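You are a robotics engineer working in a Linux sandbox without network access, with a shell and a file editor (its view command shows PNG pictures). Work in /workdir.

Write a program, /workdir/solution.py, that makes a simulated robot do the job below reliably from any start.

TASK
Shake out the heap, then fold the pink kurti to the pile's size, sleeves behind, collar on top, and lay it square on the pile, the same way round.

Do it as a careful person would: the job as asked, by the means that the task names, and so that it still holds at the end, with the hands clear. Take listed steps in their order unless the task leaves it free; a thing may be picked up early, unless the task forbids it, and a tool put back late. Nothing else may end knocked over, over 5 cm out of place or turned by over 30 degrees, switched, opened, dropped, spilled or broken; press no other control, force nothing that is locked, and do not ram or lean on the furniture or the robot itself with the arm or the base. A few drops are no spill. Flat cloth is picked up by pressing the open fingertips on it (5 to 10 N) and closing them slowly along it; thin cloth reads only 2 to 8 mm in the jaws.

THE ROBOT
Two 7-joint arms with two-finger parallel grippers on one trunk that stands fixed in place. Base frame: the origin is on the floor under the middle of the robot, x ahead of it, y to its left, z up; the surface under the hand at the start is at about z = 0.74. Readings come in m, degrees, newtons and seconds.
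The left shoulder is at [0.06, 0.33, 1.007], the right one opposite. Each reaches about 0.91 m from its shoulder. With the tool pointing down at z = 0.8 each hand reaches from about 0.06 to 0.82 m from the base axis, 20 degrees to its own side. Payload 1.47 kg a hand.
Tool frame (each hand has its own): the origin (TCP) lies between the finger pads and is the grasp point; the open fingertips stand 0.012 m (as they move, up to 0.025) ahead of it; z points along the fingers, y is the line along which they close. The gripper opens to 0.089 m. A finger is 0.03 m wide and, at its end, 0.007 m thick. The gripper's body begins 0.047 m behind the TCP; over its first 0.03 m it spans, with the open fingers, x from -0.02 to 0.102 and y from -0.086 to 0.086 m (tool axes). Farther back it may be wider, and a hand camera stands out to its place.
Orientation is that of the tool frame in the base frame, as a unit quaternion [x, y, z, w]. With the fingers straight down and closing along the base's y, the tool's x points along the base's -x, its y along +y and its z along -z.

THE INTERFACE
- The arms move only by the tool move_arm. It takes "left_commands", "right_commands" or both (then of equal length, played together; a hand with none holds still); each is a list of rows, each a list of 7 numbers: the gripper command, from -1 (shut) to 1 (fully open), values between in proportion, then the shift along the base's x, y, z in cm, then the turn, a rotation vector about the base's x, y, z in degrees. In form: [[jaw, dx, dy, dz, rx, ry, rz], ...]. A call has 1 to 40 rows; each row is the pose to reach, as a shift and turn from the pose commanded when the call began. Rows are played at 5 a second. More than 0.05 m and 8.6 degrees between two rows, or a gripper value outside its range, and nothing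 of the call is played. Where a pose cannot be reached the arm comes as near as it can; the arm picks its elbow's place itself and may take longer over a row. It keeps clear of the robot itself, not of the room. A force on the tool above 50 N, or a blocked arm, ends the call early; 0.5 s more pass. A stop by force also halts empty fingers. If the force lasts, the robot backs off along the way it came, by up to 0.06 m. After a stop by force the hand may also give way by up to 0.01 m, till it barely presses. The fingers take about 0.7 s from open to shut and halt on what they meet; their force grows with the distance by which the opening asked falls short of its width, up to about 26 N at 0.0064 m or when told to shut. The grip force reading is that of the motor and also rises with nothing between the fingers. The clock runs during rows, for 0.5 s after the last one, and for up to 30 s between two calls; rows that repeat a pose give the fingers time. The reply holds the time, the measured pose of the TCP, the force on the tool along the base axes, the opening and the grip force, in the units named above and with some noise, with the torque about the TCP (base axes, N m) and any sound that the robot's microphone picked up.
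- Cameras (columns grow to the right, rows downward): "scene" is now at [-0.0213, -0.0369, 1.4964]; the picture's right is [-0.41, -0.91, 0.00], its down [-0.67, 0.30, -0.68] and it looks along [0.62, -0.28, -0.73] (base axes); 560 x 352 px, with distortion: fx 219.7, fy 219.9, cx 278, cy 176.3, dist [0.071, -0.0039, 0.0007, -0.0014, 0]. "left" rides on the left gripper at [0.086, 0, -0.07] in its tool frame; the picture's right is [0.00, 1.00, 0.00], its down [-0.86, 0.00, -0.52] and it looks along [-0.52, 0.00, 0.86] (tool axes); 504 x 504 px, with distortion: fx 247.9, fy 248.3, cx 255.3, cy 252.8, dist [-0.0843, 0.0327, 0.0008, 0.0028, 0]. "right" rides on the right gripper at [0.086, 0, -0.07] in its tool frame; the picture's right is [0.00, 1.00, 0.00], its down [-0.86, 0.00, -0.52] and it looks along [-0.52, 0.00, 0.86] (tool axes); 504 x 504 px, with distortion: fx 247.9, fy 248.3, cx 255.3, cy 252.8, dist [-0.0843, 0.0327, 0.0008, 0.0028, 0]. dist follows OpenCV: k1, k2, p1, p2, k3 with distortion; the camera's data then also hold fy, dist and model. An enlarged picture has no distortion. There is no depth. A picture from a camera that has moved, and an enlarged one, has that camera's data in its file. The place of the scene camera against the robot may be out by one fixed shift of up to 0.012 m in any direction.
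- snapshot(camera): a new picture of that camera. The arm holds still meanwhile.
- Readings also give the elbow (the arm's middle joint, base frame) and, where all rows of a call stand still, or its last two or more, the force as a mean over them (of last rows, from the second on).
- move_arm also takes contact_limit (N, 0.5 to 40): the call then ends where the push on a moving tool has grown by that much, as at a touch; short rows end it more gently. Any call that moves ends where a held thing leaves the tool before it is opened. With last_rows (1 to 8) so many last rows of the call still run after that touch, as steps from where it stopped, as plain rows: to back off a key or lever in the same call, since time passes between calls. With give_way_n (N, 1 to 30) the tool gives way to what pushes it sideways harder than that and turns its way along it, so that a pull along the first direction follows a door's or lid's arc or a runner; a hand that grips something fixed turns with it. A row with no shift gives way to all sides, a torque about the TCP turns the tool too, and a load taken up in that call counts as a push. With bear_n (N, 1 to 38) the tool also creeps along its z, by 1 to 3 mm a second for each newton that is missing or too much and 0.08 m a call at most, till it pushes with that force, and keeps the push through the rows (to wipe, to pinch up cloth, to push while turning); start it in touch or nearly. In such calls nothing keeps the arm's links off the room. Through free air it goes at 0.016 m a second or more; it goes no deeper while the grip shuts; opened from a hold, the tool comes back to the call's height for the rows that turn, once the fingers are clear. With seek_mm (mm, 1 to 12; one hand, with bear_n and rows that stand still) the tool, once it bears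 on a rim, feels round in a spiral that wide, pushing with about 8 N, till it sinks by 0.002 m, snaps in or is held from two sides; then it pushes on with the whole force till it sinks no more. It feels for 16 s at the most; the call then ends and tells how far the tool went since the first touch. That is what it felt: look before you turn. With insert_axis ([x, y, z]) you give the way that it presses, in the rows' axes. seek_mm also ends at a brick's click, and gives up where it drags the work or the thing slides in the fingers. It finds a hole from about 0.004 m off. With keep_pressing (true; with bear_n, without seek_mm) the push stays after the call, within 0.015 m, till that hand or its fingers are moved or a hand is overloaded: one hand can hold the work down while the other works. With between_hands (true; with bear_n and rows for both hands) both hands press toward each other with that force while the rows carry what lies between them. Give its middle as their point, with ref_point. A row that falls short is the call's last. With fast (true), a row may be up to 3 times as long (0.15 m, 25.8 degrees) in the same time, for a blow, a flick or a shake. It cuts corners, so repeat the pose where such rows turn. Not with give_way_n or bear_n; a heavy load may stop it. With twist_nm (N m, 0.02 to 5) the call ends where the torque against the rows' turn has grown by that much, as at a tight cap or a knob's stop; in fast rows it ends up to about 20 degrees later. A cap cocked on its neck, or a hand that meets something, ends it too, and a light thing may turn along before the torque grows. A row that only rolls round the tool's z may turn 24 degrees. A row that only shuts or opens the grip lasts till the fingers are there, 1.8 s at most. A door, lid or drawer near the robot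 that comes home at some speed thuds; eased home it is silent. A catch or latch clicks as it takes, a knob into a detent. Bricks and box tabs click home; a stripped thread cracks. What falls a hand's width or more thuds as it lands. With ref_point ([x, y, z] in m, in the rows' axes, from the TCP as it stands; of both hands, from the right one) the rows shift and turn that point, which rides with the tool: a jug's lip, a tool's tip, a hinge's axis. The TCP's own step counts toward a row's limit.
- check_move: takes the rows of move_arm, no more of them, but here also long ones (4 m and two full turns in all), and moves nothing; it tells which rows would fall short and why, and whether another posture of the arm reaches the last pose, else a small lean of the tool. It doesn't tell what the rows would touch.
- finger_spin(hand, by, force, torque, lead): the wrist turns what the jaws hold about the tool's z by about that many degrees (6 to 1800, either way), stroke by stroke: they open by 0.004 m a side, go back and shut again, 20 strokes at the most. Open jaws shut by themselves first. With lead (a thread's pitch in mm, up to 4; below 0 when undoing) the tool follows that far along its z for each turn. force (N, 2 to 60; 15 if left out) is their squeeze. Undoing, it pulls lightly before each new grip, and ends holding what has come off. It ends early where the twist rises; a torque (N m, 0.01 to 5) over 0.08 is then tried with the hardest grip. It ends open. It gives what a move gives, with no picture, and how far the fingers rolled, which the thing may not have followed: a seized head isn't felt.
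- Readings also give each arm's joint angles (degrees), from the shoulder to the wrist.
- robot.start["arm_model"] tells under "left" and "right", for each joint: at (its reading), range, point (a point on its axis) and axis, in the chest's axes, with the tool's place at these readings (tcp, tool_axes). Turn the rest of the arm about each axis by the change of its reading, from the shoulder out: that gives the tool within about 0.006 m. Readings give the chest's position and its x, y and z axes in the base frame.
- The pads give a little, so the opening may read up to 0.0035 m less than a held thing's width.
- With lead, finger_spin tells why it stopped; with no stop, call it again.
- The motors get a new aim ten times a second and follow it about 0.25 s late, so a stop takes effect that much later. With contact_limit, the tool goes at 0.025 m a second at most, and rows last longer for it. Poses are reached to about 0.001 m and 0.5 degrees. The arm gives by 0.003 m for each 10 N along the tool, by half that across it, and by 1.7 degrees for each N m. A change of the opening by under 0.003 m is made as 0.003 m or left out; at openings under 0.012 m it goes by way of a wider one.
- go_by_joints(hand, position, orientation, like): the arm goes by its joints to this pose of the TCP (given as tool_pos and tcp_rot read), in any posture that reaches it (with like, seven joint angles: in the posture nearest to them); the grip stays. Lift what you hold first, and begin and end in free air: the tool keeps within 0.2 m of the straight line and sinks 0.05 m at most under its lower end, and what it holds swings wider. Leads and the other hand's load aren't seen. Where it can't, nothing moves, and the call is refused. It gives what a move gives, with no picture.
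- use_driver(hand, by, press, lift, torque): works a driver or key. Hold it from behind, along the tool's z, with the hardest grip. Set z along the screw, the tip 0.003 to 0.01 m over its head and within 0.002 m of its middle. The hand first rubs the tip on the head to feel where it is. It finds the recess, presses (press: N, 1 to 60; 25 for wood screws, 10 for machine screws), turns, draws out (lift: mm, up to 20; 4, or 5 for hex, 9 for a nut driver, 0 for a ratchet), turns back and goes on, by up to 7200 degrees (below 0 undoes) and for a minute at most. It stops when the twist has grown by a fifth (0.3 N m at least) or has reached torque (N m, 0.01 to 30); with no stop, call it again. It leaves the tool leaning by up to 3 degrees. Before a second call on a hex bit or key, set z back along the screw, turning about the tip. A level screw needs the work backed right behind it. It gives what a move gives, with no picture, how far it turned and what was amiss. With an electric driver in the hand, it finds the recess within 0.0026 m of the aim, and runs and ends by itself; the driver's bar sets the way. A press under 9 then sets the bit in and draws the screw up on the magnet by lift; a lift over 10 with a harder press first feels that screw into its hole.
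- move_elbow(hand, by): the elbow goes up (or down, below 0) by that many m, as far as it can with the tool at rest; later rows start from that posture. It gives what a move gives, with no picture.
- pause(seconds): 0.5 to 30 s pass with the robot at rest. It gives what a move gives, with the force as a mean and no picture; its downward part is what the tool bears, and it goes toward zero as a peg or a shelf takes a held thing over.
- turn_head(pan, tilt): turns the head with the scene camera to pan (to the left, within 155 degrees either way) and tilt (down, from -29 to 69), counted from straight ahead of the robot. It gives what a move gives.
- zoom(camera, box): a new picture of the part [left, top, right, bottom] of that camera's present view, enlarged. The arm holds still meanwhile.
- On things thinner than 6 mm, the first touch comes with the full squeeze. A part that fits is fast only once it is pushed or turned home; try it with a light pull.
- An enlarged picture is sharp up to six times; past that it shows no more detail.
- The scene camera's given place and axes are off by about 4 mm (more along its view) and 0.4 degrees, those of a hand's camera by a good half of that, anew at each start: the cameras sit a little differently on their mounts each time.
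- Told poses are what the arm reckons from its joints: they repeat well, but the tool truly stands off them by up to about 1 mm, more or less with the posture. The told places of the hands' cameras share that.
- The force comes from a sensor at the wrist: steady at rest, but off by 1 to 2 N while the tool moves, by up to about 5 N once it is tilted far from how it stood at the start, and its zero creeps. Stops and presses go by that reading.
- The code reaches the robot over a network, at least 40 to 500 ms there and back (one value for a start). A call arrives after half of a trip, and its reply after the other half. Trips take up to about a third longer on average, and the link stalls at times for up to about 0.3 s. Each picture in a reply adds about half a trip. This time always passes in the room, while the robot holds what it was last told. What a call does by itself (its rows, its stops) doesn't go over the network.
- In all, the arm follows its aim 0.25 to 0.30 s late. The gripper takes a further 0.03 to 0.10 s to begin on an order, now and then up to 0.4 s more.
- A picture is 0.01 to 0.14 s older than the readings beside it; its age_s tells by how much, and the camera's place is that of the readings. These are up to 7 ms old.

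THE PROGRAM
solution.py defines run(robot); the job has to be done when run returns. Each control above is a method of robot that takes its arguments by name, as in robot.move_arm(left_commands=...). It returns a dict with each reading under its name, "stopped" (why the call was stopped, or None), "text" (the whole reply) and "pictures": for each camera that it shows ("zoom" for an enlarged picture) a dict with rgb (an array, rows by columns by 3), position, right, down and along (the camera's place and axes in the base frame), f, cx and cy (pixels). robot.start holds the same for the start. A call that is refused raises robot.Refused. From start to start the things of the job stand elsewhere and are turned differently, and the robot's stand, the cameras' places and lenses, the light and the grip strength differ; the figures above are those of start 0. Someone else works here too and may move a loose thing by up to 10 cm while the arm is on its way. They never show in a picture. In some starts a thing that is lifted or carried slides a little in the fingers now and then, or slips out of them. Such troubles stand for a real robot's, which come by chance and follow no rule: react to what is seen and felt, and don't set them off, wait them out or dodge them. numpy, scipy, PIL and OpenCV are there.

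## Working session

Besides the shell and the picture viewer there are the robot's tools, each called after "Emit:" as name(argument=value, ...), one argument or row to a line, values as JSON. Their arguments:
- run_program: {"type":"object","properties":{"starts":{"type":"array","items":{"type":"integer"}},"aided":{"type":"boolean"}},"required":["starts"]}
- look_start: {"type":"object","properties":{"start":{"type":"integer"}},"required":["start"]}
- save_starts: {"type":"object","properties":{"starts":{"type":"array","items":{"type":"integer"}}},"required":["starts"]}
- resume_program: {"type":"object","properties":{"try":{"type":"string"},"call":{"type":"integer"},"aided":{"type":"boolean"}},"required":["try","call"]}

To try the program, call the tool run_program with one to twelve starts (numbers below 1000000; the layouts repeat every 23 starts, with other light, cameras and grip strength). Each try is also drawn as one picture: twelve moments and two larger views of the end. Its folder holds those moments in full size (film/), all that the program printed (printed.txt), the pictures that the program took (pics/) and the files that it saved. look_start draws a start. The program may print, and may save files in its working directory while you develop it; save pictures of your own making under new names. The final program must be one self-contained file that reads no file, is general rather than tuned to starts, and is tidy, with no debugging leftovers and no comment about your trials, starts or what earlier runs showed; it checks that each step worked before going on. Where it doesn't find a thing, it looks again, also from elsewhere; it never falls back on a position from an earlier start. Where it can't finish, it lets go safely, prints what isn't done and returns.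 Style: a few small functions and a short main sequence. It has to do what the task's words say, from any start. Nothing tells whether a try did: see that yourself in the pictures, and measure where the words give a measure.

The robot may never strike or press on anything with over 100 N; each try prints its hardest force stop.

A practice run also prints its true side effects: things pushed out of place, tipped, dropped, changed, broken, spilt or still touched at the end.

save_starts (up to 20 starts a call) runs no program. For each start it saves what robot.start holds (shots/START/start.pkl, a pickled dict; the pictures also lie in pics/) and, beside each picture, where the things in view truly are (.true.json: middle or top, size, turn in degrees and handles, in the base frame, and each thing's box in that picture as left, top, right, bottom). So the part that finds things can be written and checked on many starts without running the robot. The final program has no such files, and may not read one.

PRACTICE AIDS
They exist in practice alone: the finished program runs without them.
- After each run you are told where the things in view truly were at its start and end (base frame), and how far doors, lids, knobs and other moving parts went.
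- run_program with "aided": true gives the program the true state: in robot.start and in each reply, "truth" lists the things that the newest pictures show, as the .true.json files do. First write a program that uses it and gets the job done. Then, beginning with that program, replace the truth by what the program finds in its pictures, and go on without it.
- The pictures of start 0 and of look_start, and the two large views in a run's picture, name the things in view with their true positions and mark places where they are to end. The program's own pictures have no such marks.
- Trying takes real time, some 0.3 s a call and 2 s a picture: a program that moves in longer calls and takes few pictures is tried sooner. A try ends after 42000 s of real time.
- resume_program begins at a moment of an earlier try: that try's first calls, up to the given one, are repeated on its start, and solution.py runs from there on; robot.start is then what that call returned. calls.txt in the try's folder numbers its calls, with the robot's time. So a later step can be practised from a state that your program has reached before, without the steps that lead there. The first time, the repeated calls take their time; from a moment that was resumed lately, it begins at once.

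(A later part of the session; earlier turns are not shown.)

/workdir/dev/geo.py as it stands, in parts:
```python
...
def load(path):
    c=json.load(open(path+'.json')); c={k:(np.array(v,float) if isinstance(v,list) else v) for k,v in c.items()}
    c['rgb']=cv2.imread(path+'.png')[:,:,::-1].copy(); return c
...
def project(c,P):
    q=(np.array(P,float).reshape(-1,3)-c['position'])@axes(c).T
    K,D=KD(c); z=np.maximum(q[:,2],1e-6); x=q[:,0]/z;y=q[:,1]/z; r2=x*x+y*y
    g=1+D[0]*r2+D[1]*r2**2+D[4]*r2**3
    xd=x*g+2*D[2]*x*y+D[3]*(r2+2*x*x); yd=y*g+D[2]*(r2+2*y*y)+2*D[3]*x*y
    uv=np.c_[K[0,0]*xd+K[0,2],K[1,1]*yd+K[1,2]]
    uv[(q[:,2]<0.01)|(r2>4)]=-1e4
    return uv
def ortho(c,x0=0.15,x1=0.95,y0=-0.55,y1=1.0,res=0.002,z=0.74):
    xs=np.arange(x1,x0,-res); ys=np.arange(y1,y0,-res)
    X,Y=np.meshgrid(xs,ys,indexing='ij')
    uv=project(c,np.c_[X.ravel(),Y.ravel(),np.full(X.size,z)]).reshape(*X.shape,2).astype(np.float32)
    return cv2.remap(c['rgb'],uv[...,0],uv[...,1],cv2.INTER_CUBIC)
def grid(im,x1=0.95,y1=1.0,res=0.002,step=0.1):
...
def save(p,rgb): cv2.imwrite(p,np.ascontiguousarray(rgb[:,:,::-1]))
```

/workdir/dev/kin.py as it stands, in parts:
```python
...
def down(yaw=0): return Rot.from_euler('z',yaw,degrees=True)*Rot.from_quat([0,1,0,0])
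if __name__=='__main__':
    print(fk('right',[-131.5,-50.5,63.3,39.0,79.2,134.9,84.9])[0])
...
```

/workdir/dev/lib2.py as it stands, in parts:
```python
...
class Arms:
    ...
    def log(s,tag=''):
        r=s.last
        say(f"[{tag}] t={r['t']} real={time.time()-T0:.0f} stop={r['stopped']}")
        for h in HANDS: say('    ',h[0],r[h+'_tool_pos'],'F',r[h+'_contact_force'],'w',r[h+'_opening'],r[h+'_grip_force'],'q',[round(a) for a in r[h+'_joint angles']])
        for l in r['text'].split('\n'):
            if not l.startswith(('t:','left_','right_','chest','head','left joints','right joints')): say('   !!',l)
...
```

```bash
cd /workdir; cat runs/008_start1/log.txt | cut -c1-260; for d in runs/008*; do echo $d; head -1 $d/log.txt; grep -E '!!' $d/log.txt | cut -c1-200; grep truth $d/log.txt | grep -o "lies_open': [0-9.]*" | tr '\n' ' '; echo; done
```

```text
variant 1 /workdir/runs/008_start1
[unwind] t=4.4 real=3 stop=None
     l [0.299, 0.6, 0.9998] F [0.0, -0.1, 0.3] w 0.0504 0.1 q [-22, -24, -23, 133, -10, 70, -39]
     r [0.4496, -0.22, 1.0003] F [0.1, -0.1, -0.2] w 0.05 0.1 q [-13, -15, 26, 126, 7, 68, 10]
[S1 over] t=5.7 real=4 stop=None
     l [0.2994, 0.5999, 0.9999] F [0.1, -0.1, -0.2] w 0.0504 0.0 q [-22, -24, -23, 133, -10, 70, -39]
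     r [0.5904, -0.3162, 0.8721] F [0.1, -0.6, -0.7] w 0.05 0.0 q [-15, 21, 24, 108, -27, 58, 24]
[S1 low] t=7.0 real=15 stop=None
     l [0.2992, 0.6, 0.9999] F [0.5, -0.1, -0.1] w 0.0504 0.1 q [-22, -24, -23, 133, -10, 70, -39]
     r [0.5923, -0.3151, 0.7745] F [0.3, 1.0, 4.2] w 0.0504 0.6 q [-12, 31, 20, 111, -35, 47, 31]
[S1 pinch] t=18.4 real=213 stop=None
     l [0.2991, 0.6, 0.9999] F [0.3, 0.1, -0.1] w 0.0504 0.1 q [-22, -24, -23, 133, -10, 70, -39]
     r [0.5939, -0.3198, 0.7697] F [-0.8, -1.4, 12.1] w 0.0036 5.2 q [-12, 31, 19, 111, -36, 46, 32]
[lift] t=21.1 real=249 stop=None
     l [0.299, 0.6, 1.0002] F [0.1, 0.1, -0.1] w 0.0504 0.0 q [-22, -25, -23, 133, -10, 70, -39]
     r [0.4148, 0.4209, 1.2381] F [-1.1, -1.8, 1.3] w 0.0032 3.6 q [47, 42, 28, 57, -47, 11, 33]
   truth {'own_corners': [[0.442, 0.605, 0.824], [0.384, 0.518, 0.967], [0.407, 0.438, 1.202], [0.392, 0.525, 0.818]], 'neck': [0.415, 0.523, 1.035], 'lies_open': 0.12, 'top_z': 1.245, 'centre': [0.435, 0.497, 1.018]}
[drag] t=25.8 real=300 stop=None
     l [0.2994, 0.5999, 0.9999] F [0.2, 0.1, 0.1] w 0.0504 0.1 q [-22, -24, -23, 133, -10, 70, -39]
     r [0.477, 0.0232, 0.8236] F [0.0, 0.1, -0.5] w 0.0032 3.6 q [9, 30, 35, 108, -21, 50, 24]
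   truth {'own_corners': [[0.405, 0.463, 0.753], [0.398, 0.293, 0.752], [0.455, 0.011, 0.764], [0.384, 0.386, 0.741]], 'neck': [0.411, 0.22, 0.754], 'lies_open': 0.31, 'top_z': 0.81, 'centre': [0.458, 0.241, 0.758]}
[tip over] t=28.7 real=332 stop=None
     l [0.3901, 0.3669, 0.8714] F [0.2, 0.3, 0.3] w 0.0504 0.1 q [7, -19, -14, 153, -6, 46, -77]
     r [0.4772, 0.023, 0.8237] F [0.0, 0.4, -0.5] w 0.0032 3.6 q [9, 30, 35, 108, -21, 50, 24]
[tip low] t=30.1 real=347 stop=None
     l [0.3905, 0.3671, 0.7726] F [-0.2, 0.0, 1.9] w 0.0504 0.3 q [9, -1, -16, 157, -1, 24, -81]
     r [0.4771, 0.023, 0.8237] F [0.0, 0.5, -0.4] w 0.0032 4.2 q [9, 30, 35, 108, -21, 50, 24]
[tip pinch] t=33.4 real=401 stop=None
     l [0.3928, 0.3679, 0.772] F [1.3, 0.1, 7.6] w 0.004 24.8 q [9, -1, -16, 157, 0, 23, -81]
     r [0.4772, 0.0229, 0.8237] F [0.0, 0.3, -0.4] w 0.0032 3.8 q [9, 30, 35, 108, -21, 50, 24]
[first lift] t=35.3 real=432 stop=None
     l [0.6787, 0.4875, 1.1152] F [-0.3, -3.4, -0.1] w 0.0036 24.2 q [-2, 24, -18, 65, 10, 78, -19]
     r [0.6779, 0.0922, 1.1191] F [-0.5, 3.0, -0.8] w 0.004 5.6 q [17, 35, 28, 61, -20, 54, 43]
   truth {'own_corners': [[0.61, 0.504, 1.039], [0.688, 0.325, 0.93], [0.684, 0.098, 1.057], [0.666, 0.486, 1.083]], 'neck': [0.65, 0.298, 1.011], 'lies_open': 0.21, 'top_z': 1.117, 'centre': [0.699, 0.335, 1.057]}
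[first lay] t=38.9 real=485 stop=None
     l [0.3306, 0.4904, 0.7761] F [1.9, -4.2, 8.9] w 0.0036 24.7 q [-7, -5, -25, 160, -3, 24, -29]
     r [0.3309, 0.0921, 0.7767] F [0.4, 4.1, 0.0] w 0.004 6.2 q [26, 27, 32, 121, -23, 37, 73]
[first release] t=42.9 real=530 stop=None
     l [0.3266, 0.4892, 0.8717] F [0.2, 0.3, -0.1] w 0.0396 0.1 q [-11, -24, -21, 156, -11, 48, -23]
     r [0.3302, 0.0887, 0.8741] F [0.1, 0.2, -0.6] w 0.04 0.1 q [21, 15, 38, 118, -12, 50, 66]
[park] t=44.4 real=531 stop=None
     l [0.2468, 0.7189, 1.0469] F [0.3, -0.1, 0.1] w 0.0496 0.0 q [-26, -11, -36, 113, -6, 76, -20]
     r [0.4501, -0.2213, 0.9996] F [-0.2, 0.0, -0.6] w 0.05 0.1 q [-1, -14, 15, 126, 4, 68, -8]
   truth {'own_corners': [[0.312, 0.568, 0.742], [0.512, 0.345, 0.753], [0.341, 0.111, 0.741], [0.31, 0.488, 0.751]], 'neck': [0.312, 0.287, 0.742], 'lies_open': 0.39, 'top_z': 0.784, 'centre': [0.366, 0.343, 0.753]}
[pair over] t=47.5 real=534 stop=None
     l [0.3138, 0.4681, 0.8682] F [0.1, 0.1, 0.3] w 0.0496 0.1 q [-26, -28, -3, 161, -2, 47, 67]
     r [0.3445, 0.1287, 0.8724] F [-0.1, 0.4, -0.2] w 0.05 0.0 q [26, 23, 36, 108, -16, 54, -26]
[pair low] t=49.7 real=553 stop=None
     l [0.3161, 0.4689, 0.7716] F [0.9, -0.3, 6.5] w 0.0504 1.5 q [-25, -8, -4, 166, 0, 21, 65]
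     r [0.3436, 0.1299, 0.772] F [-0.1, 0.1, -0.3] w 0.05 0.1 q [30, 33, 30, 111, -24, 42, -20]
[pair pinch] t=57.4 real=683 stop=None
     l [0.3167, 0.4687, 0.7744] F [0.7, 0.0, 7.2] w 0.0068 4.3 q [-25, -9, -4, 166, -1, 22, 66]
     r [0.345, 0.132, 0.7694] F [0.9, 0.5, 7.3] w 0.0052 15.5 q [31, 34, 29, 111, -25, 41, -19]
[second lift] t=59.6 real=717 stop=None
     l [0.6799, 0.4808, 1.1452] F [0.8, -8.0, 0.1] w 0.008 7.9 q [-12, 21, -3, 66, 2, 76, -15]
     r [0.6756, 0.0936, 1.1467] F [-1.7, 7.3, -1.7] w 0.0052 15.6 q [24, 30, 16, 65, -10, 48, 38]
   truth {'own_corners': [[0.741, 0.452, 1.041], [0.715, 0.315, 0.976], [0.672, 0.104, 1.117], [0.71, 0.486, 1.12]], 'neck': [0.634, 0.281, 1.12], 'lies_open': 0.24, 'top_z': 1.16, 'centre': [0.693, 0.324, 1.096]}
[second lay] t=63.5 real=772 stop=None
     l [0.2789, 0.4869, 0.7734] F [2.4, -9.0, 3.7] w 0.0084 7.9 q [-23, -13, -14, 169, -8, 24, -31]
     r [0.2811, 0.0946, 0.7753] F [-0.9, 9.6, 0.4] w 0.0056 16.4 q [42, 20, 20, 128, -12, 32, 70]
[second release] t=66.1 real=800 stop=None
     l [0.2772, 0.4895, 0.8726] F [0.3, 0.2, 0.0] w 0.04 0.1 q [-25, -34, -12, 164, -9, 50, -29]
     r [0.2785, 0.0872, 0.8703] F [-0.1, 0.4, -0.4] w 0.0396 0.1 q [40, 8, 23, 126, -4, 47, 64]
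[park] t=68.4 real=804 stop=None
     l [0.2471, 0.7195, 1.0476] F [0.2, 0.1, -0.1] w 0.0504 0.0 q [-37, -10, -25, 114, -4, 76, -20]
     r [0.4482, -0.2221, 0.9955] F [-0.3, 0.6, -0.3] w 0.0504 0.1 q [18, -14, -3, 126, 0, 67, -5]
   truth {'own_corners': [[0.379, 0.521, 0.757], [0.444, 0.344, 0.744], [0.293, 0.089, 0.757], [0.295, 0.503, 0.761]], 'neck': [0.214, 0.291, 0.742], 'lies_open': 0.46, 'top_z': 0.778, 'centre': [0.307, 0.339, 0.752]}
[pair over] t=71.6 real=806 stop=None
     l [0.3682, 0.5017, 0.8687] F [0.3, 0.1, 0.0] w 0.0504 0.2 q [-33, -14, 4, 149, 2, 45, 78]
     r [0.4189, 0.3334, 0.8668] F [-0.8, 0.0, 0.1] w 0.0504 0.0 q [52, 51, 15, 65, -16, 46, -40]
[pair low] t=73.0 real=810 stop=None
     l [0.3692, 0.5024, 0.7699] F [0.0, 0.0, 0.7] w 0.0504 0.7 q [-33, 3, 3, 153, 0, 25, 79]
     r [0.4182, 0.3342, 0.7715] F [-1.6, -0.3, 5.5] w 0.0512 0.6 q [53, 60, 14, 67, -17, 36, -38]
[pair pinch] t=84.3 real=912 stop=None
     l [0.3701, 0.5026, 0.7687] F [-0.2, -0.1, 7.2] w 0.0036 21.5 q [-32, 3, 3, 152, -1, 24, 80]
     r [0.4222, 0.336, 0.7699] F [0.5, -0.6, 7.2] w 0.0024 3.9 q [53, 60, 13, 66, -18, 36, -38]
[second lift] t=86.4 real=928 stop=None
     l [0.6793, 0.4077, 1.1469] F [0.2, -0.3, -0.4] w 0.0036 20.8 q [-14, 22, 10, 63, -4, 82, -5]
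     r [0.6785, 0.1673, 1.1437] F [-1.0, -0.6, -0.6] w 0.002 3.3 q [41, 33, -4, 66, 5, 30, 36]
   truth {'own_corners': [[0.698, 0.408, 1.144], [0.69, 0.208, 1.109], [0.659, 0.121, 0.814], [0.732, 0.426, 0.811]], 'neck': [0.698, 0.286, 0.742], 'lies_open': 0.13, 'top_z': 1.144, 'centre': [0.677, 0.302, 0.922]}
[second lay] t=88.9 real=946 stop=stopped in row 4 (left hand): the arm was blocked; the commanded pose is now the measured one
     l [0.6646, 0.4098, 1.0944] F [0.0, -0.1, -0.3] w 0.0036 20.7 q [-15, 22, 10, 70, -4, 80, -5]
     r [0.6746, 0.1689, 1.0787] F [-1.0, -0.3, -0.6] w 0.002 3.2 q [41, 37, -4, 67, 5, 34, 36]
   !! the left wrist leant on something, up to 92 N
   !! hardest press of base, trunk or arm so far: 51 N
   !! stops so far: 1
   !! stopped in row 4 (left hand): the arm was blocked; the commanded pose is now the measured one
[second release] t=92.1 real=963 stop=stopped in row 5 (left hand): the arm was blocked (hand on something outside); the commanded pose is now the measured one
     l [0.6486, 0.4092, 1.1744] F [0.2, 0.1, -0.2] w 0.0396 0.0 q [-13, 28, 10, 47, -5, 99, -6]
     r [0.6757, 0.1678, 1.1687] F [-0.9, -0.7, -0.5] w 0.04 0.0 q [40, 42, -4, 44, 4, 52, 37]
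   !! left hand out of reach, approached as far as the arm can: row 5 (row 5: the arm is stretched; short by 0.007 m and 0.0 degrees)
   !! the left wrist leant on something, up to 69 N
   !! hardest press of base, trunk or arm so far: 67 N
   !! stops so far: 2
   !! stopped in row 5 (left hand): the arm was blocked (hand on something outside); the commanded pose is now the measured one
[park] t=95.2 real=965 stop=None
     l [0.2495, 0.7194, 1.0501] F [0.4, 0.2, 0.2] w 0.0504 0.1 q [-43, -9, -20, 113, -3, 76, -21]
     r [0.4486, -0.2209, 0.9986] F [-0.1, 0.2, 0.0] w 0.05 0.2 q [26, -14, -9, 126, -2, 68, -2]
   !! hardest press of base, trunk or arm so far: 67 N
   !! stops so far: 2
   truth {'own_corners': [[0.671, 0.443, 0.821], [0.643, 0.215, 0.789], [0.678, 0.134, 0.741], [0.755, 0.38, 0.753]], 'neck': [0.69, 0.286, 0.742], 'lies_open': 0.24, 'top_z': 0.821, 'centre': [0.671, 0.309, 0.763]}
[view] t=98.1 real=968 stop=None
     l [0.4497, 0.291, 1.1001] F [-0.1, 0.3, 0.2] w 0.0888 0.1 q [-18, -39, 19, 136, 14, 57, -6]
     r [0.4481, -0.2206, 0.9986] F [-0.4, 0.4, -0.3] w 0.05 0.0 q [26, -14, -9, 126, -2, 68, -2]
   !! hardest press of base, trunk or arm so far: 67 N
   !! stops so far: 2
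runs/008_start1
variant 1 /workdir/runs/008_start1
   !! the left wrist leant on something, up to 92 N
   !! hardest press of base, trunk or arm so far: 51 N
   !! stops so far: 1
   !! stopped in row 4 (left hand): the arm was blocked; the commanded pose is now the measured one
   !! left hand out of reach, approached as far as the arm can: row 5 (row 5: the arm is stretched; short by 0.007 m and 0.0 degrees)
   !! the left wrist leant on something, up to 69 N
   !! hardest press of base, trunk or arm so far: 67 N
   !! stops so far: 2
   !! stopped in row 5 (left hand): the arm was blocked (hand on something outside); the commanded pose is now the measured one
   !! hardest press of base, trunk or arm so far: 67 N
   !! stops so far: 2
   !! hardest press of base, trunk or arm so far: 67 N
   !! stops so far: 2
lies_open': 0.12 lies_open': 0.31 lies_open': 0.21 lies_open': 0.39 lies_open': 0.24 lies_open': 0.46 lies_open': 0.13 lies_open': 0.24 
runs/008_start16
variant 7 /workdir/runs/008_start16
   !! left hand out of reach, approached as far as the arm can: row 4 (row 4: the arm would meet the other arm; short by 0.014 m and 2.0 degrees)
   !! right hand out of reach, approached as far as the arm can: row 4 (row 4: the arm would meet the other arm; short by 0.014 m and 1.0 degrees)
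   !! stops so far: 1
   !! stopped in row 4 (left hand): the arm was blocked (arm near the other arm); the commanded pose is now the measured one
   !! left hand out of reach, approached as far as the arm can: row 5 (row 5: the arm would meet the other arm; short by 0.024 m and 2.0 degrees)
   !! right hand out of reach, approached as far as the arm can: row 5 (row 5: the arm would meet the other arm; short by 0.02 m and 2.0 degrees)
   !! stops so far: 2
   !! stopped in row 5 (left hand): the arm was blocked (arm near the other arm); the commanded pose is now the measured one
   !! stops so far: 2
   !! stops so far: 2
   !! the left wrist leant on something, up to 29 N
   !! stops so far: 2
   !! stops so far: 2
   !! stops so far: 2
   !! stops so far: 2
   !! stops so far: 2
   !! stops so far: 2
   !! stops so far: 2
   !! stops so far: 2
   !! stops so far: 2
   !! stops so far: 2
   !! stops so far: 2
lies_open': 0.18 lies_open': 0.31 lies_open': 0.22 lies_open': 0.35 lies_open': 0.35 lies_open': 0.4 lies_open': 0.17 lies_open': 0.58 
runs/008_start24
variant 5 /workdir/runs/008_start24
   !! stopped in row 8 (right hand): the held thing left the tool; the commanded pose is now the measured one
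   !! left hand out of reach, approached as far as the arm can: row 4 (row 4: the arm would meet the other arm; short by 0.005 m and 0.0 degrees)
   !! left hand out of reach, approached as far as the arm can: row 1 (row 1: the arm would meet the other arm; short by 0.043 m and 4.0 degrees)
   !! left hand out of reach, approached as far as the arm can: row 7 (row 7: the arm would meet the other arm; short by 0.055 m and 3.0 degrees)
   !! left hand out of reach, approached as far as the arm can: row 1 (row 1: the arm would meet the other arm; short by 0.021 m and 1.0 degrees)
   !! left hand out of reach, approached as far as the arm can: row 1 (row 1: the arm would meet the other arm; short by 0.073 m and 0.0 degrees)
   !! the right forearm leant on something, up to 151 N
   !! hardest press of base, trunk or arm so far: 66 N
   !! stops so far: 1
   !! stopped in row 4 (right hand): the arm was blocked (forearm on something outside); the commanded pose is now the measured one
   !! the right forearm leant on something, up to 59 N
   !! hardest press of base, trunk or arm so far: 66 N
   !! stops so far: 2
   !! stopped in row 2 (right hand): the arm was blocked (forearm on something outside); the commanded pose is now the measured one
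   !! the right forearm leant on something, up to 71 N
   !! hardest press of base, trunk or arm so far: 66 N
   !! stops so far: 3
   !! stopped in row 12 (right hand): the arm was blocked (forearm on something outside); the commanded pose is now the measured one
   !! hardest press of base, trunk or arm so far: 66 N
   !! stops so far: 3
   !! hardest press of base, trunk or arm so far: 66 N
   !! stops so far: 3
   !! hardest press of base, trunk or arm so far: 66 N
   !! stops so far: 3
   !! hardest press of base, trunk or arm so far: 66 N
   !! stops so far: 3
   !! the right forearm leant on something, up to 131 N
   !! hardest press of base, trunk or arm so far: 78 N
   !! stops so far: 4
   !! stopped in row 3 (right hand): the arm was blocked (forearm on something outside); the commanded pose is now the measured one
   !! the right forearm leant on something, up to 45 N
   !! hardest press of base, trunk or arm so far: 78 N
   !! stops so far: 4
lies_open': 0.36 lies_open': 0.36 lies_open': 0.36 lies_open': 0.36 lies_open': 0.36 lies_open': 0.36 lies_open': 0.14 lies_open': 0.4 
runs/008_start26
variant 0 /workdir/runs/008_start26
   !! the left wrist leant on something, up to 7 N
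   !! stops so far: 1, the hardest at 95 N
   !! stopped in row 3 (left hand): the force on the tool passed its limit at 95 N (the readings are from after the stop); the commanded pose is now the measured one
   !! the left wrist leant on something, up to 18 N
   !! stops so far: 2, the hardest at 95 N
   !! stopped in row 4 (left hand): the arm was blocked; the commanded pose is now the measured one
   !! the left wrist leant on something, up to 11 N
   !! stops so far: 2, the hardest at 95 N
   !! stops so far: 2, the hardest at 95 N
lies_open': 0.17 lies_open': 0.43 lies_open': 0.17 lies_open': 0.63 lies_open': 0.22 lies_open': 0.67 lies_open': 0.13 lies_open': 0.36 
runs/008_start3
variant 3 /workdir/runs/008_start3
   !! right hand out of reach, approached as far as the arm can: row 1 (row 1: the arm can't take that pose from this posture; short by 0.0 m and 3.0 degrees)
   !! the left wrist leant on something, up to 88 N
   !! stops so far: 1
   !! stopped in row 3 (left hand): the arm was blocked; the commanded pose is now the measured one
   !! the left wrist leant on something, up to 35 N
   !! hardest press of base, trunk or arm so far: 32 N
   !! stops so far: 2
   !! stopped in row 4 (left hand): the arm was blocked; the commanded pose is now the measured one
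   !! the left wrist leant on something, up to 11 N
   !! hardest press of base, trunk or arm so far: 32 N
   !! stops so far: 2
   !! hardest press of base, trunk or arm so far: 32 N
   !! stops so far: 2
lies_open': 0.1 lies_open': 0.34 lies_open': 0.23 lies_open': 0.72 lies_open': 0.14 lies_open': 0.7 lies_open': 0.18 lies_open': 0.19 
runs/008_start32
variant 6 /workdir/runs/008_start32
   !! stopped in row 9 (right hand): the held thing left the tool; the commanded pose is now the measured one
   !! right hand out of reach, approached as far as the arm can: row 5 (row 5: the arm is stretched; short by 0.014 m and 1.0 degrees)
   !! right hand out of reach, approached as far as the arm can: row 1 (row 1: the arm is stretched; short by 0.039 m and 3.0 degrees)
   !! right hand out of reach, approached as far as the arm can: row 2 (row 2: the arm is stretched; short by 0.0 m and 0.0 degrees)
   !! the left wrist leant on something, up to 19 N
   !! stops so far: 1
   !! stopped in row 3 (left hand): the arm was blocked; the commanded pose is now the measured one
   !! left hand out of reach, approached as far as the arm can: row 5 (row 5: the arm is stretched; short by 0.015 m and 0.0 degrees)
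   !! the left wrist leant on something, up to 33 N
   !! hardest press of base, trunk or arm so far: 32 N
   !! stops so far: 2
   !! stopped in row 5 (left hand): the arm was blocked (hand on something outside); the commanded pose is now the measured one
   !! the left wrist leant on something, up to 10 N
   !! hardest press of base, trunk or arm so far: 32 N
   !! stops so far: 2
   !! hardest press of base, trunk or arm so far: 32 N
   !! stops so far: 2
   !! hardest press of base, trunk or arm so far: 32 N
   !! stops so far: 3, the hardest at 64 N
   !! stopped in row 3 (right hand): the force on the tool passed its limit at 64 N (the readings are from after the stop); the commanded pose is now the measured one
   !! hardest press of base, trunk or arm so far: 32 N
   !! stops so far: 3, the hardest at 64 N
   !! right hand out of reach, approached as far as the arm can: row 4 (row 4: the arm is stretched; short by 0.103 m and 14.0 degrees)
   !! hardest press of base, trunk or arm so far: 32 N
   !! stops so far: 3, the hardest at 64 N
   !! right hand out of reach, approached as far as the arm can: row 1 (row 1: the arm is stretched; short by 0.029 m and 6.0 degrees)
   !! hardest press of base, trunk or arm so far: 32 N
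   !! stops so far: 3, the hardest at 64 N
   !! right hand out of reach, approached as far as the arm can: row 3 (row 3: the arm is stretched; short by 0.028 m and 0.0 degrees)
   !! hardest press of base, trunk or arm so far: 32 N
   !! stops so far: 3, the hardest at 64 N
   !! hardest press of base, trunk or arm so far: 32 N
   !! stops so far: 3, the hardest at 64 N
   !! hardest press of base, trunk or arm so far: 32 N
   !! stops so far: 3, the hardest at 64 N
lies_open': 0.25 lies_open': 0.25 lies_open': 0.14 lies_open': 0.25 lies_open': 0.25 lies_open': 0.25 lies_open': 0.13 lies_open': 0.18 
runs/008_start39
variant 2 /workdir/runs/008_start39
   !! the left wrist leant on something, up to 31 N
lies_open': 0.19 lies_open': 0.32 lies_open': 0.18 lies_open': 0.65 lies_open': 0.17 lies_open': 0.66 lies_open': 0.16 lies_open': 0.76 
runs/008_start9
variant 4 /workdir/runs/008_start9
   !! the left wrist leant on something, up to 37 N
   !! stops so far: 1
   !! stopped in row 3 (left hand): the arm was blocked; the commanded pose is now the measured one
   !! left hand out of reach, approached as far as the arm can: row 5 (row 5: the arm is stretched; short by 0.011 m and 0.0 degrees)
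   !! the left wrist leant on something, up to 31 N
   !! stops so far: 2
   !! stopped in row 5 (left hand): the arm was blocked (hand on something outside); the commanded pose is now the measured one
   !! the left wrist leant on something, up to 10 N
   !! stops so far: 2
   !! stops so far: 2
   !! stops so far: 2
   !! stops so far: 2
   !! stops so far: 2
   !! stopped in row 4 (left hand): the held thing left the tool; the commanded pose is now the measured one
   !! stops so far: 2
   !! stops so far: 2
   !! stops so far: 2
   !! stops so far: 2
lies_open': 0.16 lies_open': 0.35 lies_open': 0.17 lies_open': 0.63 lies_open': 0.15 lies_open': 0.27 lies_open': 0.13 lies_open': 0.35 
```

```bash
cd /workdir; cat > dev/sheet.py <<'EOF'
import sys,glob,cv2,numpy as np
sys.path.insert(0,'/workdir/dev')
from geo import *
def sheet(run,pat='*zoom',out='viz/a.png',box=(0.12,0.82,-0.1,0.68),res=0.0022,maxn=12,sel=None,starts=None):
    rows=[]
    ds=sorted(glob.glob(f'runs/{run}_*'),key=lambda d:int(d.split('start')[1].split('_')[0]))
    for d in ds:
        if starts and int(d.split('start')[1].split('_')[0]) not in starts: continue
        fs=sorted(glob.glob(f'{d}/pics/{pat}.png'))
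        if sel is not None: fs=[fs[i] for i in sel if -len(fs)<=i<len(fs)]
        ims=[]
        for f in fs[:maxn]:
            im=ortho(load(f[:-4]),*box,res=res,z=0.744).copy()
            cv2.putText(im,d.split('start')[1]+':'+f.split('/')[-1][:3],(3,14),0,0.5,(255,255,0),1); ims.append(im)
        if ims: rows.append(ims)
    n=max(map(len,rows)); z=np.zeros_like(rows[0][0])
    rows=[np.hstack(r+[z]*(n-len(r))) for r in rows]
    k=max(1,1700//rows[0].shape[1])
    rows+= [np.zeros_like(rows[0])]*((-len(rows))%k)
    save(out,np.vstack([np.hstack(rows[i:i+k]) for i in range(0,len(rows),k)]))
if __name__=='__main__': exec('sheet('+sys.argv[1]+')')
EOF
python3 dev/sheet.py "'008',starts=[1,3,9,16,26,39],res=0.0025"
```

```text
(no output)
```

View /workdir/viz/a.png

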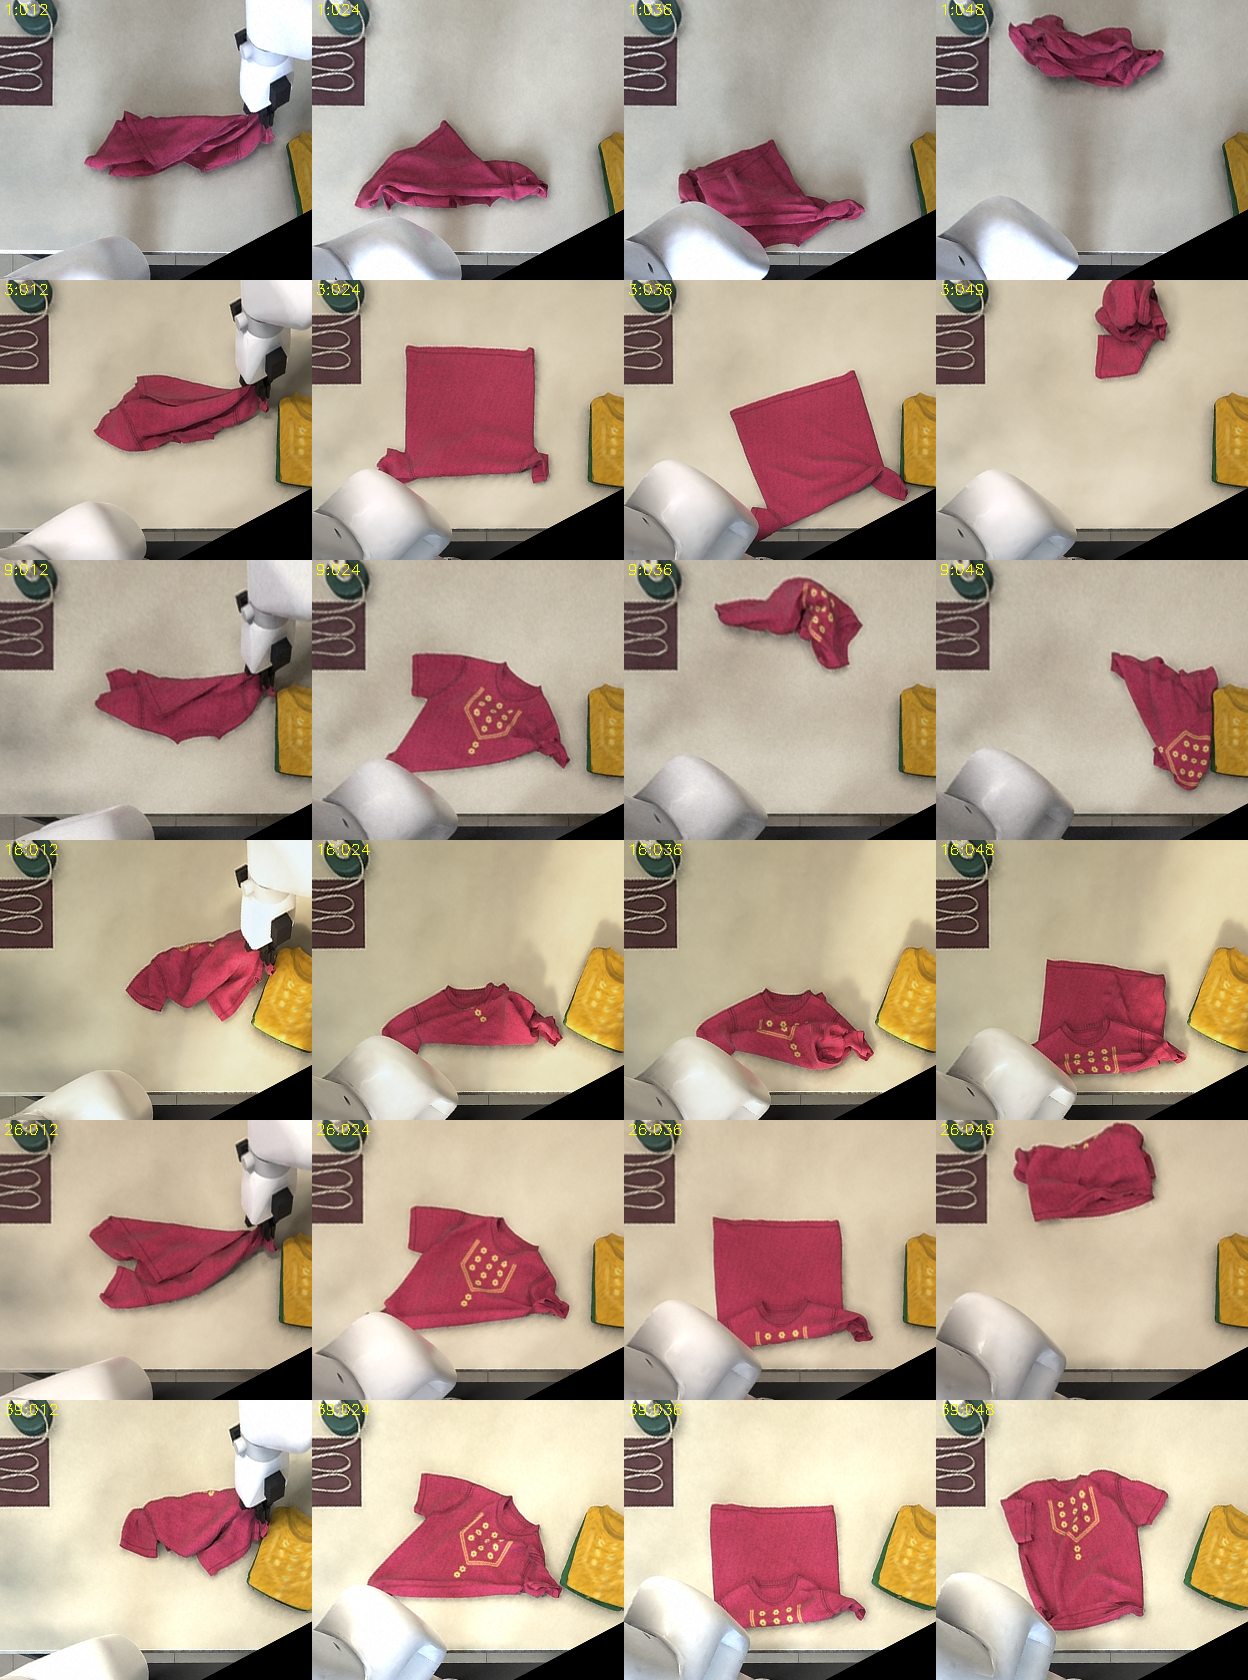

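```bash
cd /workdir; cat > dev/pinches.py <<'EOF'
import sys,glob,re
for d in sorted(glob.glob(f'runs/{sys.argv[1]}_*')):
    L=open(d+'/log.txt').read().split('\n'); idx=[i for i,l in enumerate(L) if l.startswith('[')]
    f=lambda l:(re.search(r'\[[^\]]*, ([-\d.]+)\] F \[[^\]]*, ([-\d.]+)\] w ([\d.]+) ([-\d.]+)',l).groups())
    for n,i in enumerate(idx):
        if 'pinch' in L[i] and n+1<len(idx):
            t=lambda j:float(re.search(r't=([\d.]+)',L[j]).group(1))
            for k in (1,2):
                a,b,c=f(L[idx[n-1]+k]),f(L[i+k]),f(L[idx[n+1]+k])
                if float(a[2])>0.02 and float(b[2])<0.03: print(d.split('start')[1],L[i].split(']')[0][1:],'lr'[k-1],'dt %.1f'%(t(i)-t(idx[n-1])),'before z,Fz',a[:2],'after',b,'next w,g',c[2:])
EOF
python3 dev/pinches.py 008; grep -h "left the tool" -B3 runs/008_*/log.txt | grep -v '!!' | cut -c1-170
```

```text
1 S1 pinch r dt 11.4 before z,Fz ('0.7745', '4.2') after ('0.7697', '12.1', '0.0036', '5.2') next w,g ('0.0032', '3.6')
1 tip pinch l dt 3.3 before z,Fz ('0.7726', '1.9') after ('0.772', '7.6', '0.004', '24.8') next w,g ('0.0036', '24.2')
1 pair pinch l dt 7.7 before z,Fz ('0.7716', '6.5') after ('0.7744', '7.2', '0.0068', '4.3') next w,g ('0.008', '7.9')
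1 pair pinch r dt 7.7 before z,Fz ('0.772', '-0.3') after ('0.7694', '7.3', '0.0052', '15.5') next w,g ('0.0052', '15.6')
1 pair pinch l dt 11.3 before z,Fz ('0.7699', '0.7') after ('0.7687', '7.2', '0.0036', '21.5') next w,g ('0.0036', '20.8')
1 pair pinch r dt 11.3 before z,Fz ('0.7715', '5.5') after ('0.7699', '7.2', '0.0024', '3.9') next w,g ('0.002', '3.3')
16 S1 pinch r dt 7.2 before z,Fz ('0.7742', '4.1') after ('0.7702', '6.0', '0.0041', '27.6') next w,g ('0.0032', '27.8')
16 tip pinch l dt 3.4 before z,Fz ('0.7717', '-0.3') after ('0.7669', '6.1', '0.0036', '27.6') next w,g ('0.0036', '27.6')
16 pair pinch l dt 1.8 before z,Fz ('0.8261', '-0.5') after ('0.8228', '-0.1', '0.0', '22.5') next w,g ('0.0', '22.3')
16 pair pinch r dt 1.8 before z,Fz ('0.8207', '-4.0') after ('0.8211', '0.3', '0.0', '22.4') next w,g ('0.0', '22.0')
16 pair pinch l dt 3.0 before z,Fz ('0.7723', '0.0') after ('0.7672', '6.6', '0.0036', '27.8') next w,g ('0.0036', '27.9')
16 pair pinch r dt 3.0 before z,Fz ('0.7715', '0.3') after ('0.7685', '7.4', '0.0043', '28.1') next w,g ('0.0041', '28.1')
24 S1 pinch r dt 11.2 before z,Fz ('0.7741', '4.4') after ('0.7702', '7.6', '0.0047', '2.5') next w,g ('0.0', '17.0')
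24 tip pinch l dt 1.8 before z,Fz ('0.9266', '0.2') after ('0.9223', '0.0', '0.0', '17.1') next w,g ('0.0', '16.4')
24 pair pinch l dt 1.8 before z,Fz ('0.8584', '-5.2') after ('0.8539', '-1.0', '0.0', '17.3') next w,g ('0.0', '17.1')
24 pair pinch r dt 1.8 before z,Fz ('0.8408', '5.2') after ('0.8364', '1.2', '0.0', '16.7') next w,g ('0.0', '16.4')
24 pair pinch l dt 3.8 before z,Fz ('0.8241', '0.1') after ('0.7929', '0.1', '0.0', '15.8') next w,g ('0.0', '16.2')
24 pair pinch r dt 3.8 before z,Fz ('0.8266', '0.1') after ('0.8095', '7.9', '0.0023', '15.6') next w,g ('0.0021', '15.7')
26 S1 pinch r dt 7.8 before z,Fz ('0.7745', '4.9') after ('0.7701', '6.0', '0.0033', '24.0') next w,g ('0.0026', '23.8')
26 tip pinch l dt 11.5 before z,Fz ('0.7715', '0.4') after ('0.7671', '7.0', '0.0063', '3.0') next w,g ('0.004', '23.6')
26 pair pinch l dt 7.1 before z,Fz ('0.7681', '0.4') after ('0.7662', '7.5', '0.0043', '5.4') next w,g ('0.0043', '5.7')
26 pair pinch r dt 7.1 before z,Fz ('0.7716', '0.3') after ('0.767', '8.9', '0.0076', '5.2') next w,g ('0.0069', '3.8')
26 pair pinch l dt 7.5 before z,Fz ('0.7675', '0.3') after ('0.7668', '6.9', '0.0079', '5.5') next w,g ('0.004', '23.6')
26 pair pinch r dt 7.5 before z,Fz ('0.7678', '-0.1') after ('0.7663', '6.8', '0.0033', '23.9') next w,g ('0.0026', '24.5')
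3 S1 pinch r dt 2.8 before z,Fz ('0.7739', '5.7') after ('0.7695', '6.4', '0.0036', '20.1') next w,g ('0.0032', '19.6')
3 tip pinch l dt 2.8 before z,Fz ('0.7717', '0.8') after ('0.7683', '7.8', '0.0036', '19.8') next w,g ('0.0036', '20.1')
3 pair pinch l dt 7.8 before z,Fz ('0.7684', '1.1') after ('0.7686', '7.1', '0.0048', '20.5') next w,g ('0.0052', '20.1')
3 pair pinch r dt 7.8 before z,Fz ('0.7729', '1.0') after ('0.7695', '6.8', '0.0071', '3.8') next w,g ('0.0043', '19.5')
3 pair pinch l dt 11.2 before z,Fz ('0.7721', '0.2') after ('0.7662', '6.1', '0.0', '9.7') next w,g ('0.0', '9.9')
3 pair pinch r dt 11.2 before z,Fz ('0.764', '5.4') after ('0.7663', '7.1', '0.0052', '3.5') next w,g ('0.0048', '2.8')
32 S1 pinch r dt 7.8 before z,Fz ('0.7738', '2.3') after ('0.769', '7.9', '0.0056', '4.8') next w,g ('0.0', '20.9')
32 tip pinch l dt 7.9 before z,Fz ('0.7716', '-0.1') after ('0.7666', '6.2', '0.0041', '3.7') next w,g ('0.0019', '27.0')
32 pair pinch l dt 1.7 before z,Fz ('0.8727', '-0.1') after ('0.8693', '-0.1', '0.0163', '0.1') next w,g ('0.0', '21.5')
32 pair pinch r dt 1.7 before z,Fz ('0.8739', '-1.4') after ('0.8738', '-1.3', '0.0166', '0.1') next w,g ('0.0', '21.8')
32 pair pinch l dt 11.3 before z,Fz ('0.8126', '-0.7') after ('0.7849', '6.3', '0.0067', '3.3') next w,g ('0.003', '26.9')
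32 pair pinch r dt 11.3 before z,Fz ('0.7913', '-0.2') after ('0.7909', '3.0', '0.0', '22.4') next w,g ('0.0', '21.8')
39 S1 pinch r dt 7.8 before z,Fz ('0.7749', '4.1') after ('0.7703', '6.3', '0.0036', '28.0') next w,g ('0.0032', '28.1')
39 tip pinch l dt 2.8 before z,Fz ('0.7716', '0.5') after ('0.7675', '6.1', '0.0044', '27.7') next w,g ('0.004', '27.8')
39 pair pinch l dt 11.2 before z,Fz ('0.7682', '0.1') after ('0.7672', '6.1', '0.0048', '5.8') next w,g ('0.0052', '6.6')
39 pair pinch r dt 11.2 before z,Fz ('0.7737', '4.3') after ('0.7683', '6.0', '0.0076', '6.5') next w,g ('0.0068', '3.8')
39 pair pinch l dt 3.0 before z,Fz ('0.7677', '0.4') after ('0.7669', '7.4', '0.0036', '22.5') next w,g ('0.0036', '21.7')
39 pair pinch r dt 3.0 before z,Fz ('0.7705', '-0.4') after ('0.767', '6.6', '0.0028', '22.4') next w,g ('0.0024', '21.3')
9 S1 pinch r dt 3.6 before z,Fz ('0.7751', '4.8') after ('0.7709', '6.9', '0.0041', '27.8') next w,g ('0.0031', '27.9')
9 tip pinch l dt 6.8 before z,Fz ('0.7726', '0.6') after ('0.7671', '6.6', '0.0036', '5.2') next w,g ('0.0041', '5.2')
9 pair pinch l dt 6.8 before z,Fz ('0.7677', '0.7') after ('0.7683', '7.1', '0.0031', '25.6') next w,g ('0.0031', '25.0')
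9 pair pinch r dt 6.8 before z,Fz ('0.7736', '3.6') after ('0.7722', '7.0', '0.0079', '9.1') next w,g ('0.0077', '8.3')
9 pair pinch l dt 2.6 before z,Fz ('0.7737', '2.5') after ('0.7787', '6.8', '0.0108', '26.5') next w,g ('0.0', '22.3')
9 pair pinch r dt 2.6 before z,Fz ('0.7743', '11.3') after ('0.7815', '12.6', '0.0079', '23.7') next w,g ('0.0024', '7.1')
[S1 pinch] t=18.2 real=204 stop=None
     l [0.3015, 0.5994, 1.0004] F [-0.1, -0.1, 0.2] w 0.0499 0.0 q [-24, -24, -21, 133, -9, 70, -40]
     r [0.5922, -0.3168, 0.7702] F [0.0, 0.5, 7.6] w 0.0047 2.5 q [-13, 31, 20, 111, -36, 46, 32]
[lift] t=20.6 real=239 stop=stopped in row 8 (right hand): the held thing left the tool; the commanded pose is now the measured one
     l [0.3016, 0.5994, 1.0004] F [-0.1, -0.1, 0.4] w 0.0499 0.1 q [-24, -24, -21, 133, -9, 70, -40]
     r [0.4439, 0.1531, 1.2613] F [0.0, 0.0, -0.6] w 0.0 17.0 q [12, 14, 50, 68, -13, 70, 15]
--
[S1 pinch] t=15.9 real=165 stop=None
     l [0.3009, 0.5994, 1.0001] F [0.2, -0.1, 0.0] w 0.05 0.1 q [-25, -24, -20, 133, -8, 70, -41]
     r [0.5727, -0.2876, 0.769] F [-1.7, 0.9, 7.9] w 0.0056 4.8 q [-10, 30, 21, 114, -36, 46, 36]
[lift] t=19.2 real=211 stop=stopped in row 9 (right hand): the held thing left the tool; the commanded pose is now the measured one
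     l [0.3007, 0.6002, 1.0006] F [0.2, 0.0, -0.2] w 0.05 0.0 q [-25, -24, -20, 133, -8, 70, -41]
     r [0.4207, 0.4152, 1.2366] F [0.6, -0.1, -1.5] w 0.0 20.9 q [46, 41, 27, 58, -48, 10, 36]
--
     l [0.7118, 0.2545, 0.7787] F [-5.5, 5.0, 6.8] w 0.0108 26.5 q [-6, 49, 16, 79, -15, 52, 47]
     r [0.6573, 0.209, 0.7815] F [5.0, -4.2, 12.6] w 0.0079 23.7 q [38, 63, 4, 73, -14, 0, 20]
[second lift] t=65.3 real=764 stop=stopped in row 4 (left hand): the held thing left the tool; the commanded pose is now the measured one
     l [0.6785, 0.4813, 1.1329] F [0.0, -1.1, 0.6] w 0.0 22.3 q [-25, 21, 17, 69, -10, 74, -5]
     r [0.6759, 0.095, 1.1224] F [-0.5, 0.5, 0.5] w 0.0024 7.1 q [33, 29, 3, 69, -3, 44, 33]
```

```bash
cd /workdir; python3 - <<'EOF'
import sys; sys.path.insert(0,'dev')
from geo import *
import glob
f=sorted(glob.glob('runs/008_start39/pics/*left.png'))[-1]
c=load(f[:-4]); a=grid(ortho(c,0.17,0.72,0.02,0.57,res=0.0008,z=0.744),x1=0.72,y1=0.57,res=0.0008,step=0.05)
c=load('runs/008_start3/pics/024_zoom'); b=grid(ortho(c,0.17,0.72,0.02,0.57,res=0.0008,z=0.744),x1=0.72,y1=0.57,res=0.0008,step=0.05)
save('viz/a.png',np.hstack([a,b]))
EOF
grep truth runs/008_start3/log.txt | sed -n 4p;  grep truth runs/008_start39/log.txt | tail -1
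```

```text
   truth {'own_corners': [[0.642, 0.436, 0.742], [0.628, 0.12, 0.753], [0.32, 0.12, 0.742], [0.321, 0.501, 0.741]], 'neck': [0.408, 0.296, 0.742], 'lies_open': 0.72, 'top_z': 0.776, 'centre': [0.433, 0.283, 0.746]}
   truth {'own_corners': [[0.284, 0.389, 0.775], [0.292, 0.154, 0.76], [0.585, 0.102, 0.748], [0.553, 0.435, 0.756]], 'neck': [0.6, 0.333, 0.742], 'lies_open': 0.76, 'top_z': 0.785, 'centre': [0.448, 0.313, 0.747]}
```

View /workdir/viz/a.png

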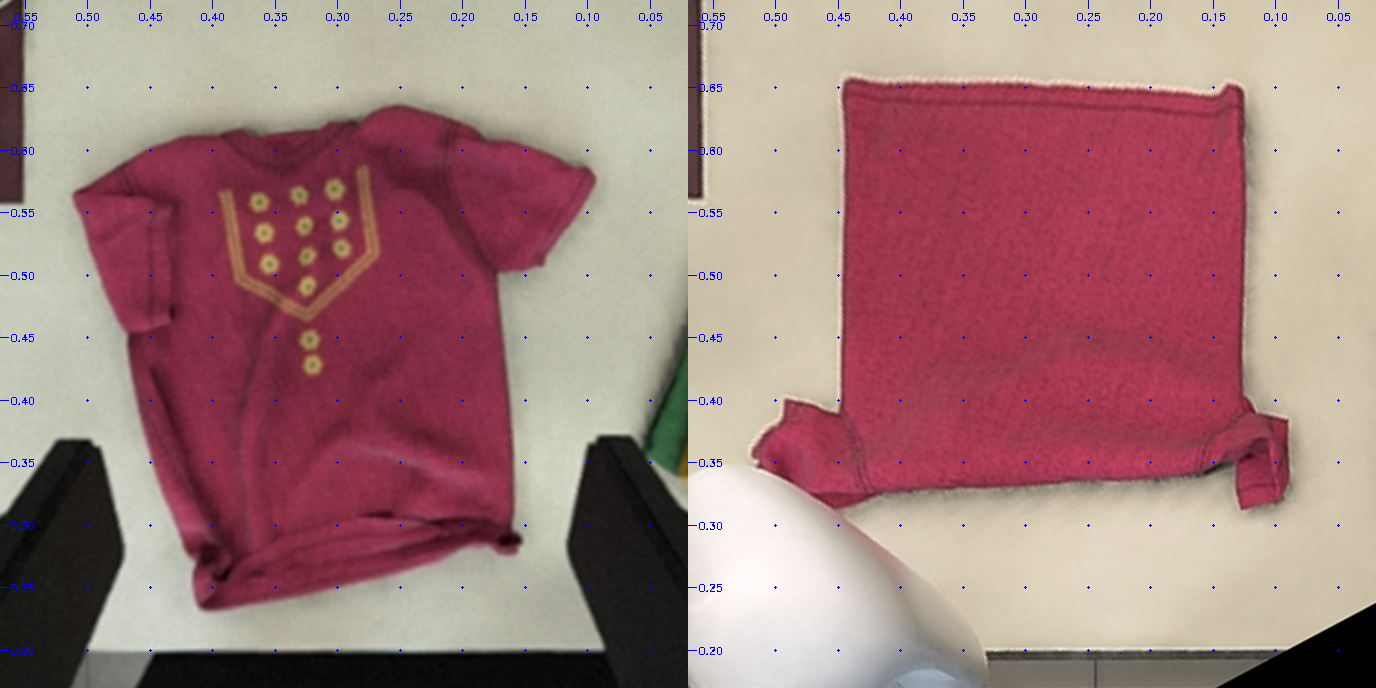

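```bash
cd /workdir; python3 - <<'EOF'
import sys; sys.path.insert(0,'dev')
from geo import *
import glob
def view(f,c0,ang):
    c=load(f); res=0.0007; n=700
    a=np.radians(ang); ev=np.array([np.cos(a),np.sin(a)]); eu=np.array([np.sin(a),-np.cos(a)])
    U,Vv=np.meshgrid((np.arange(780)-390)*res,(80-np.arange(n))*res)
    P=np.array(c0)+U[...,None]*eu+Vv[...,None]*ev
    uv=project(c,np.c_[P.reshape(-1,2),np.full(U.size,0.744)]).reshape(n,780,2).astype(np.float32)
    im=cv2.remap(c['rgb'],uv[...,0],uv[...,1],cv2.INTER_CUBIC)
    for u in np.arange(-0.25,0.26,0.05):
        for v in np.arange(-0.4,0.06,0.05):
            cv2.circle(im,(int(round(390+u/res)),int(round(80-v/res))),2,(0,0,255),-1)
    cv2.line(im,(390,0),(390,n),(0,255,0),1); cv2.line(im,(0,80),(780,80),(0,255,0),1)
    return im
save('viz/a.png',np.hstack([view('runs/008_start9/pics/024_zoom',(0.53,0.155),-32),view('runs/008_start26/pics/024_zoom',(0.54,0.16),-34)]))
EOF
for s in 9 26; do grep truth runs/008_start$s/log.txt | sed -n 4p; done
```

```text
   truth {'own_corners': [[0.318, 0.521, 0.75], [0.464, 0.302, 0.742], [0.325, 0.055, 0.741], [0.59, 0.416, 0.745]], 'neck': [0.532, 0.161, 0.742], 'lies_open': 0.63, 'top_z': 0.774, 'centre': [0.41, 0.274, 0.746]}
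   truth {'own_corners': [[0.325, 0.531, 0.755], [0.415, 0.331, 0.741], [0.353, 0.05, 0.745], [0.592, 0.416, 0.746]], 'neck': [0.522, 0.166, 0.742], 'lies_open': 0.63, 'top_z': 0.781, 'centre': [0.398, 0.287, 0.747]}
```

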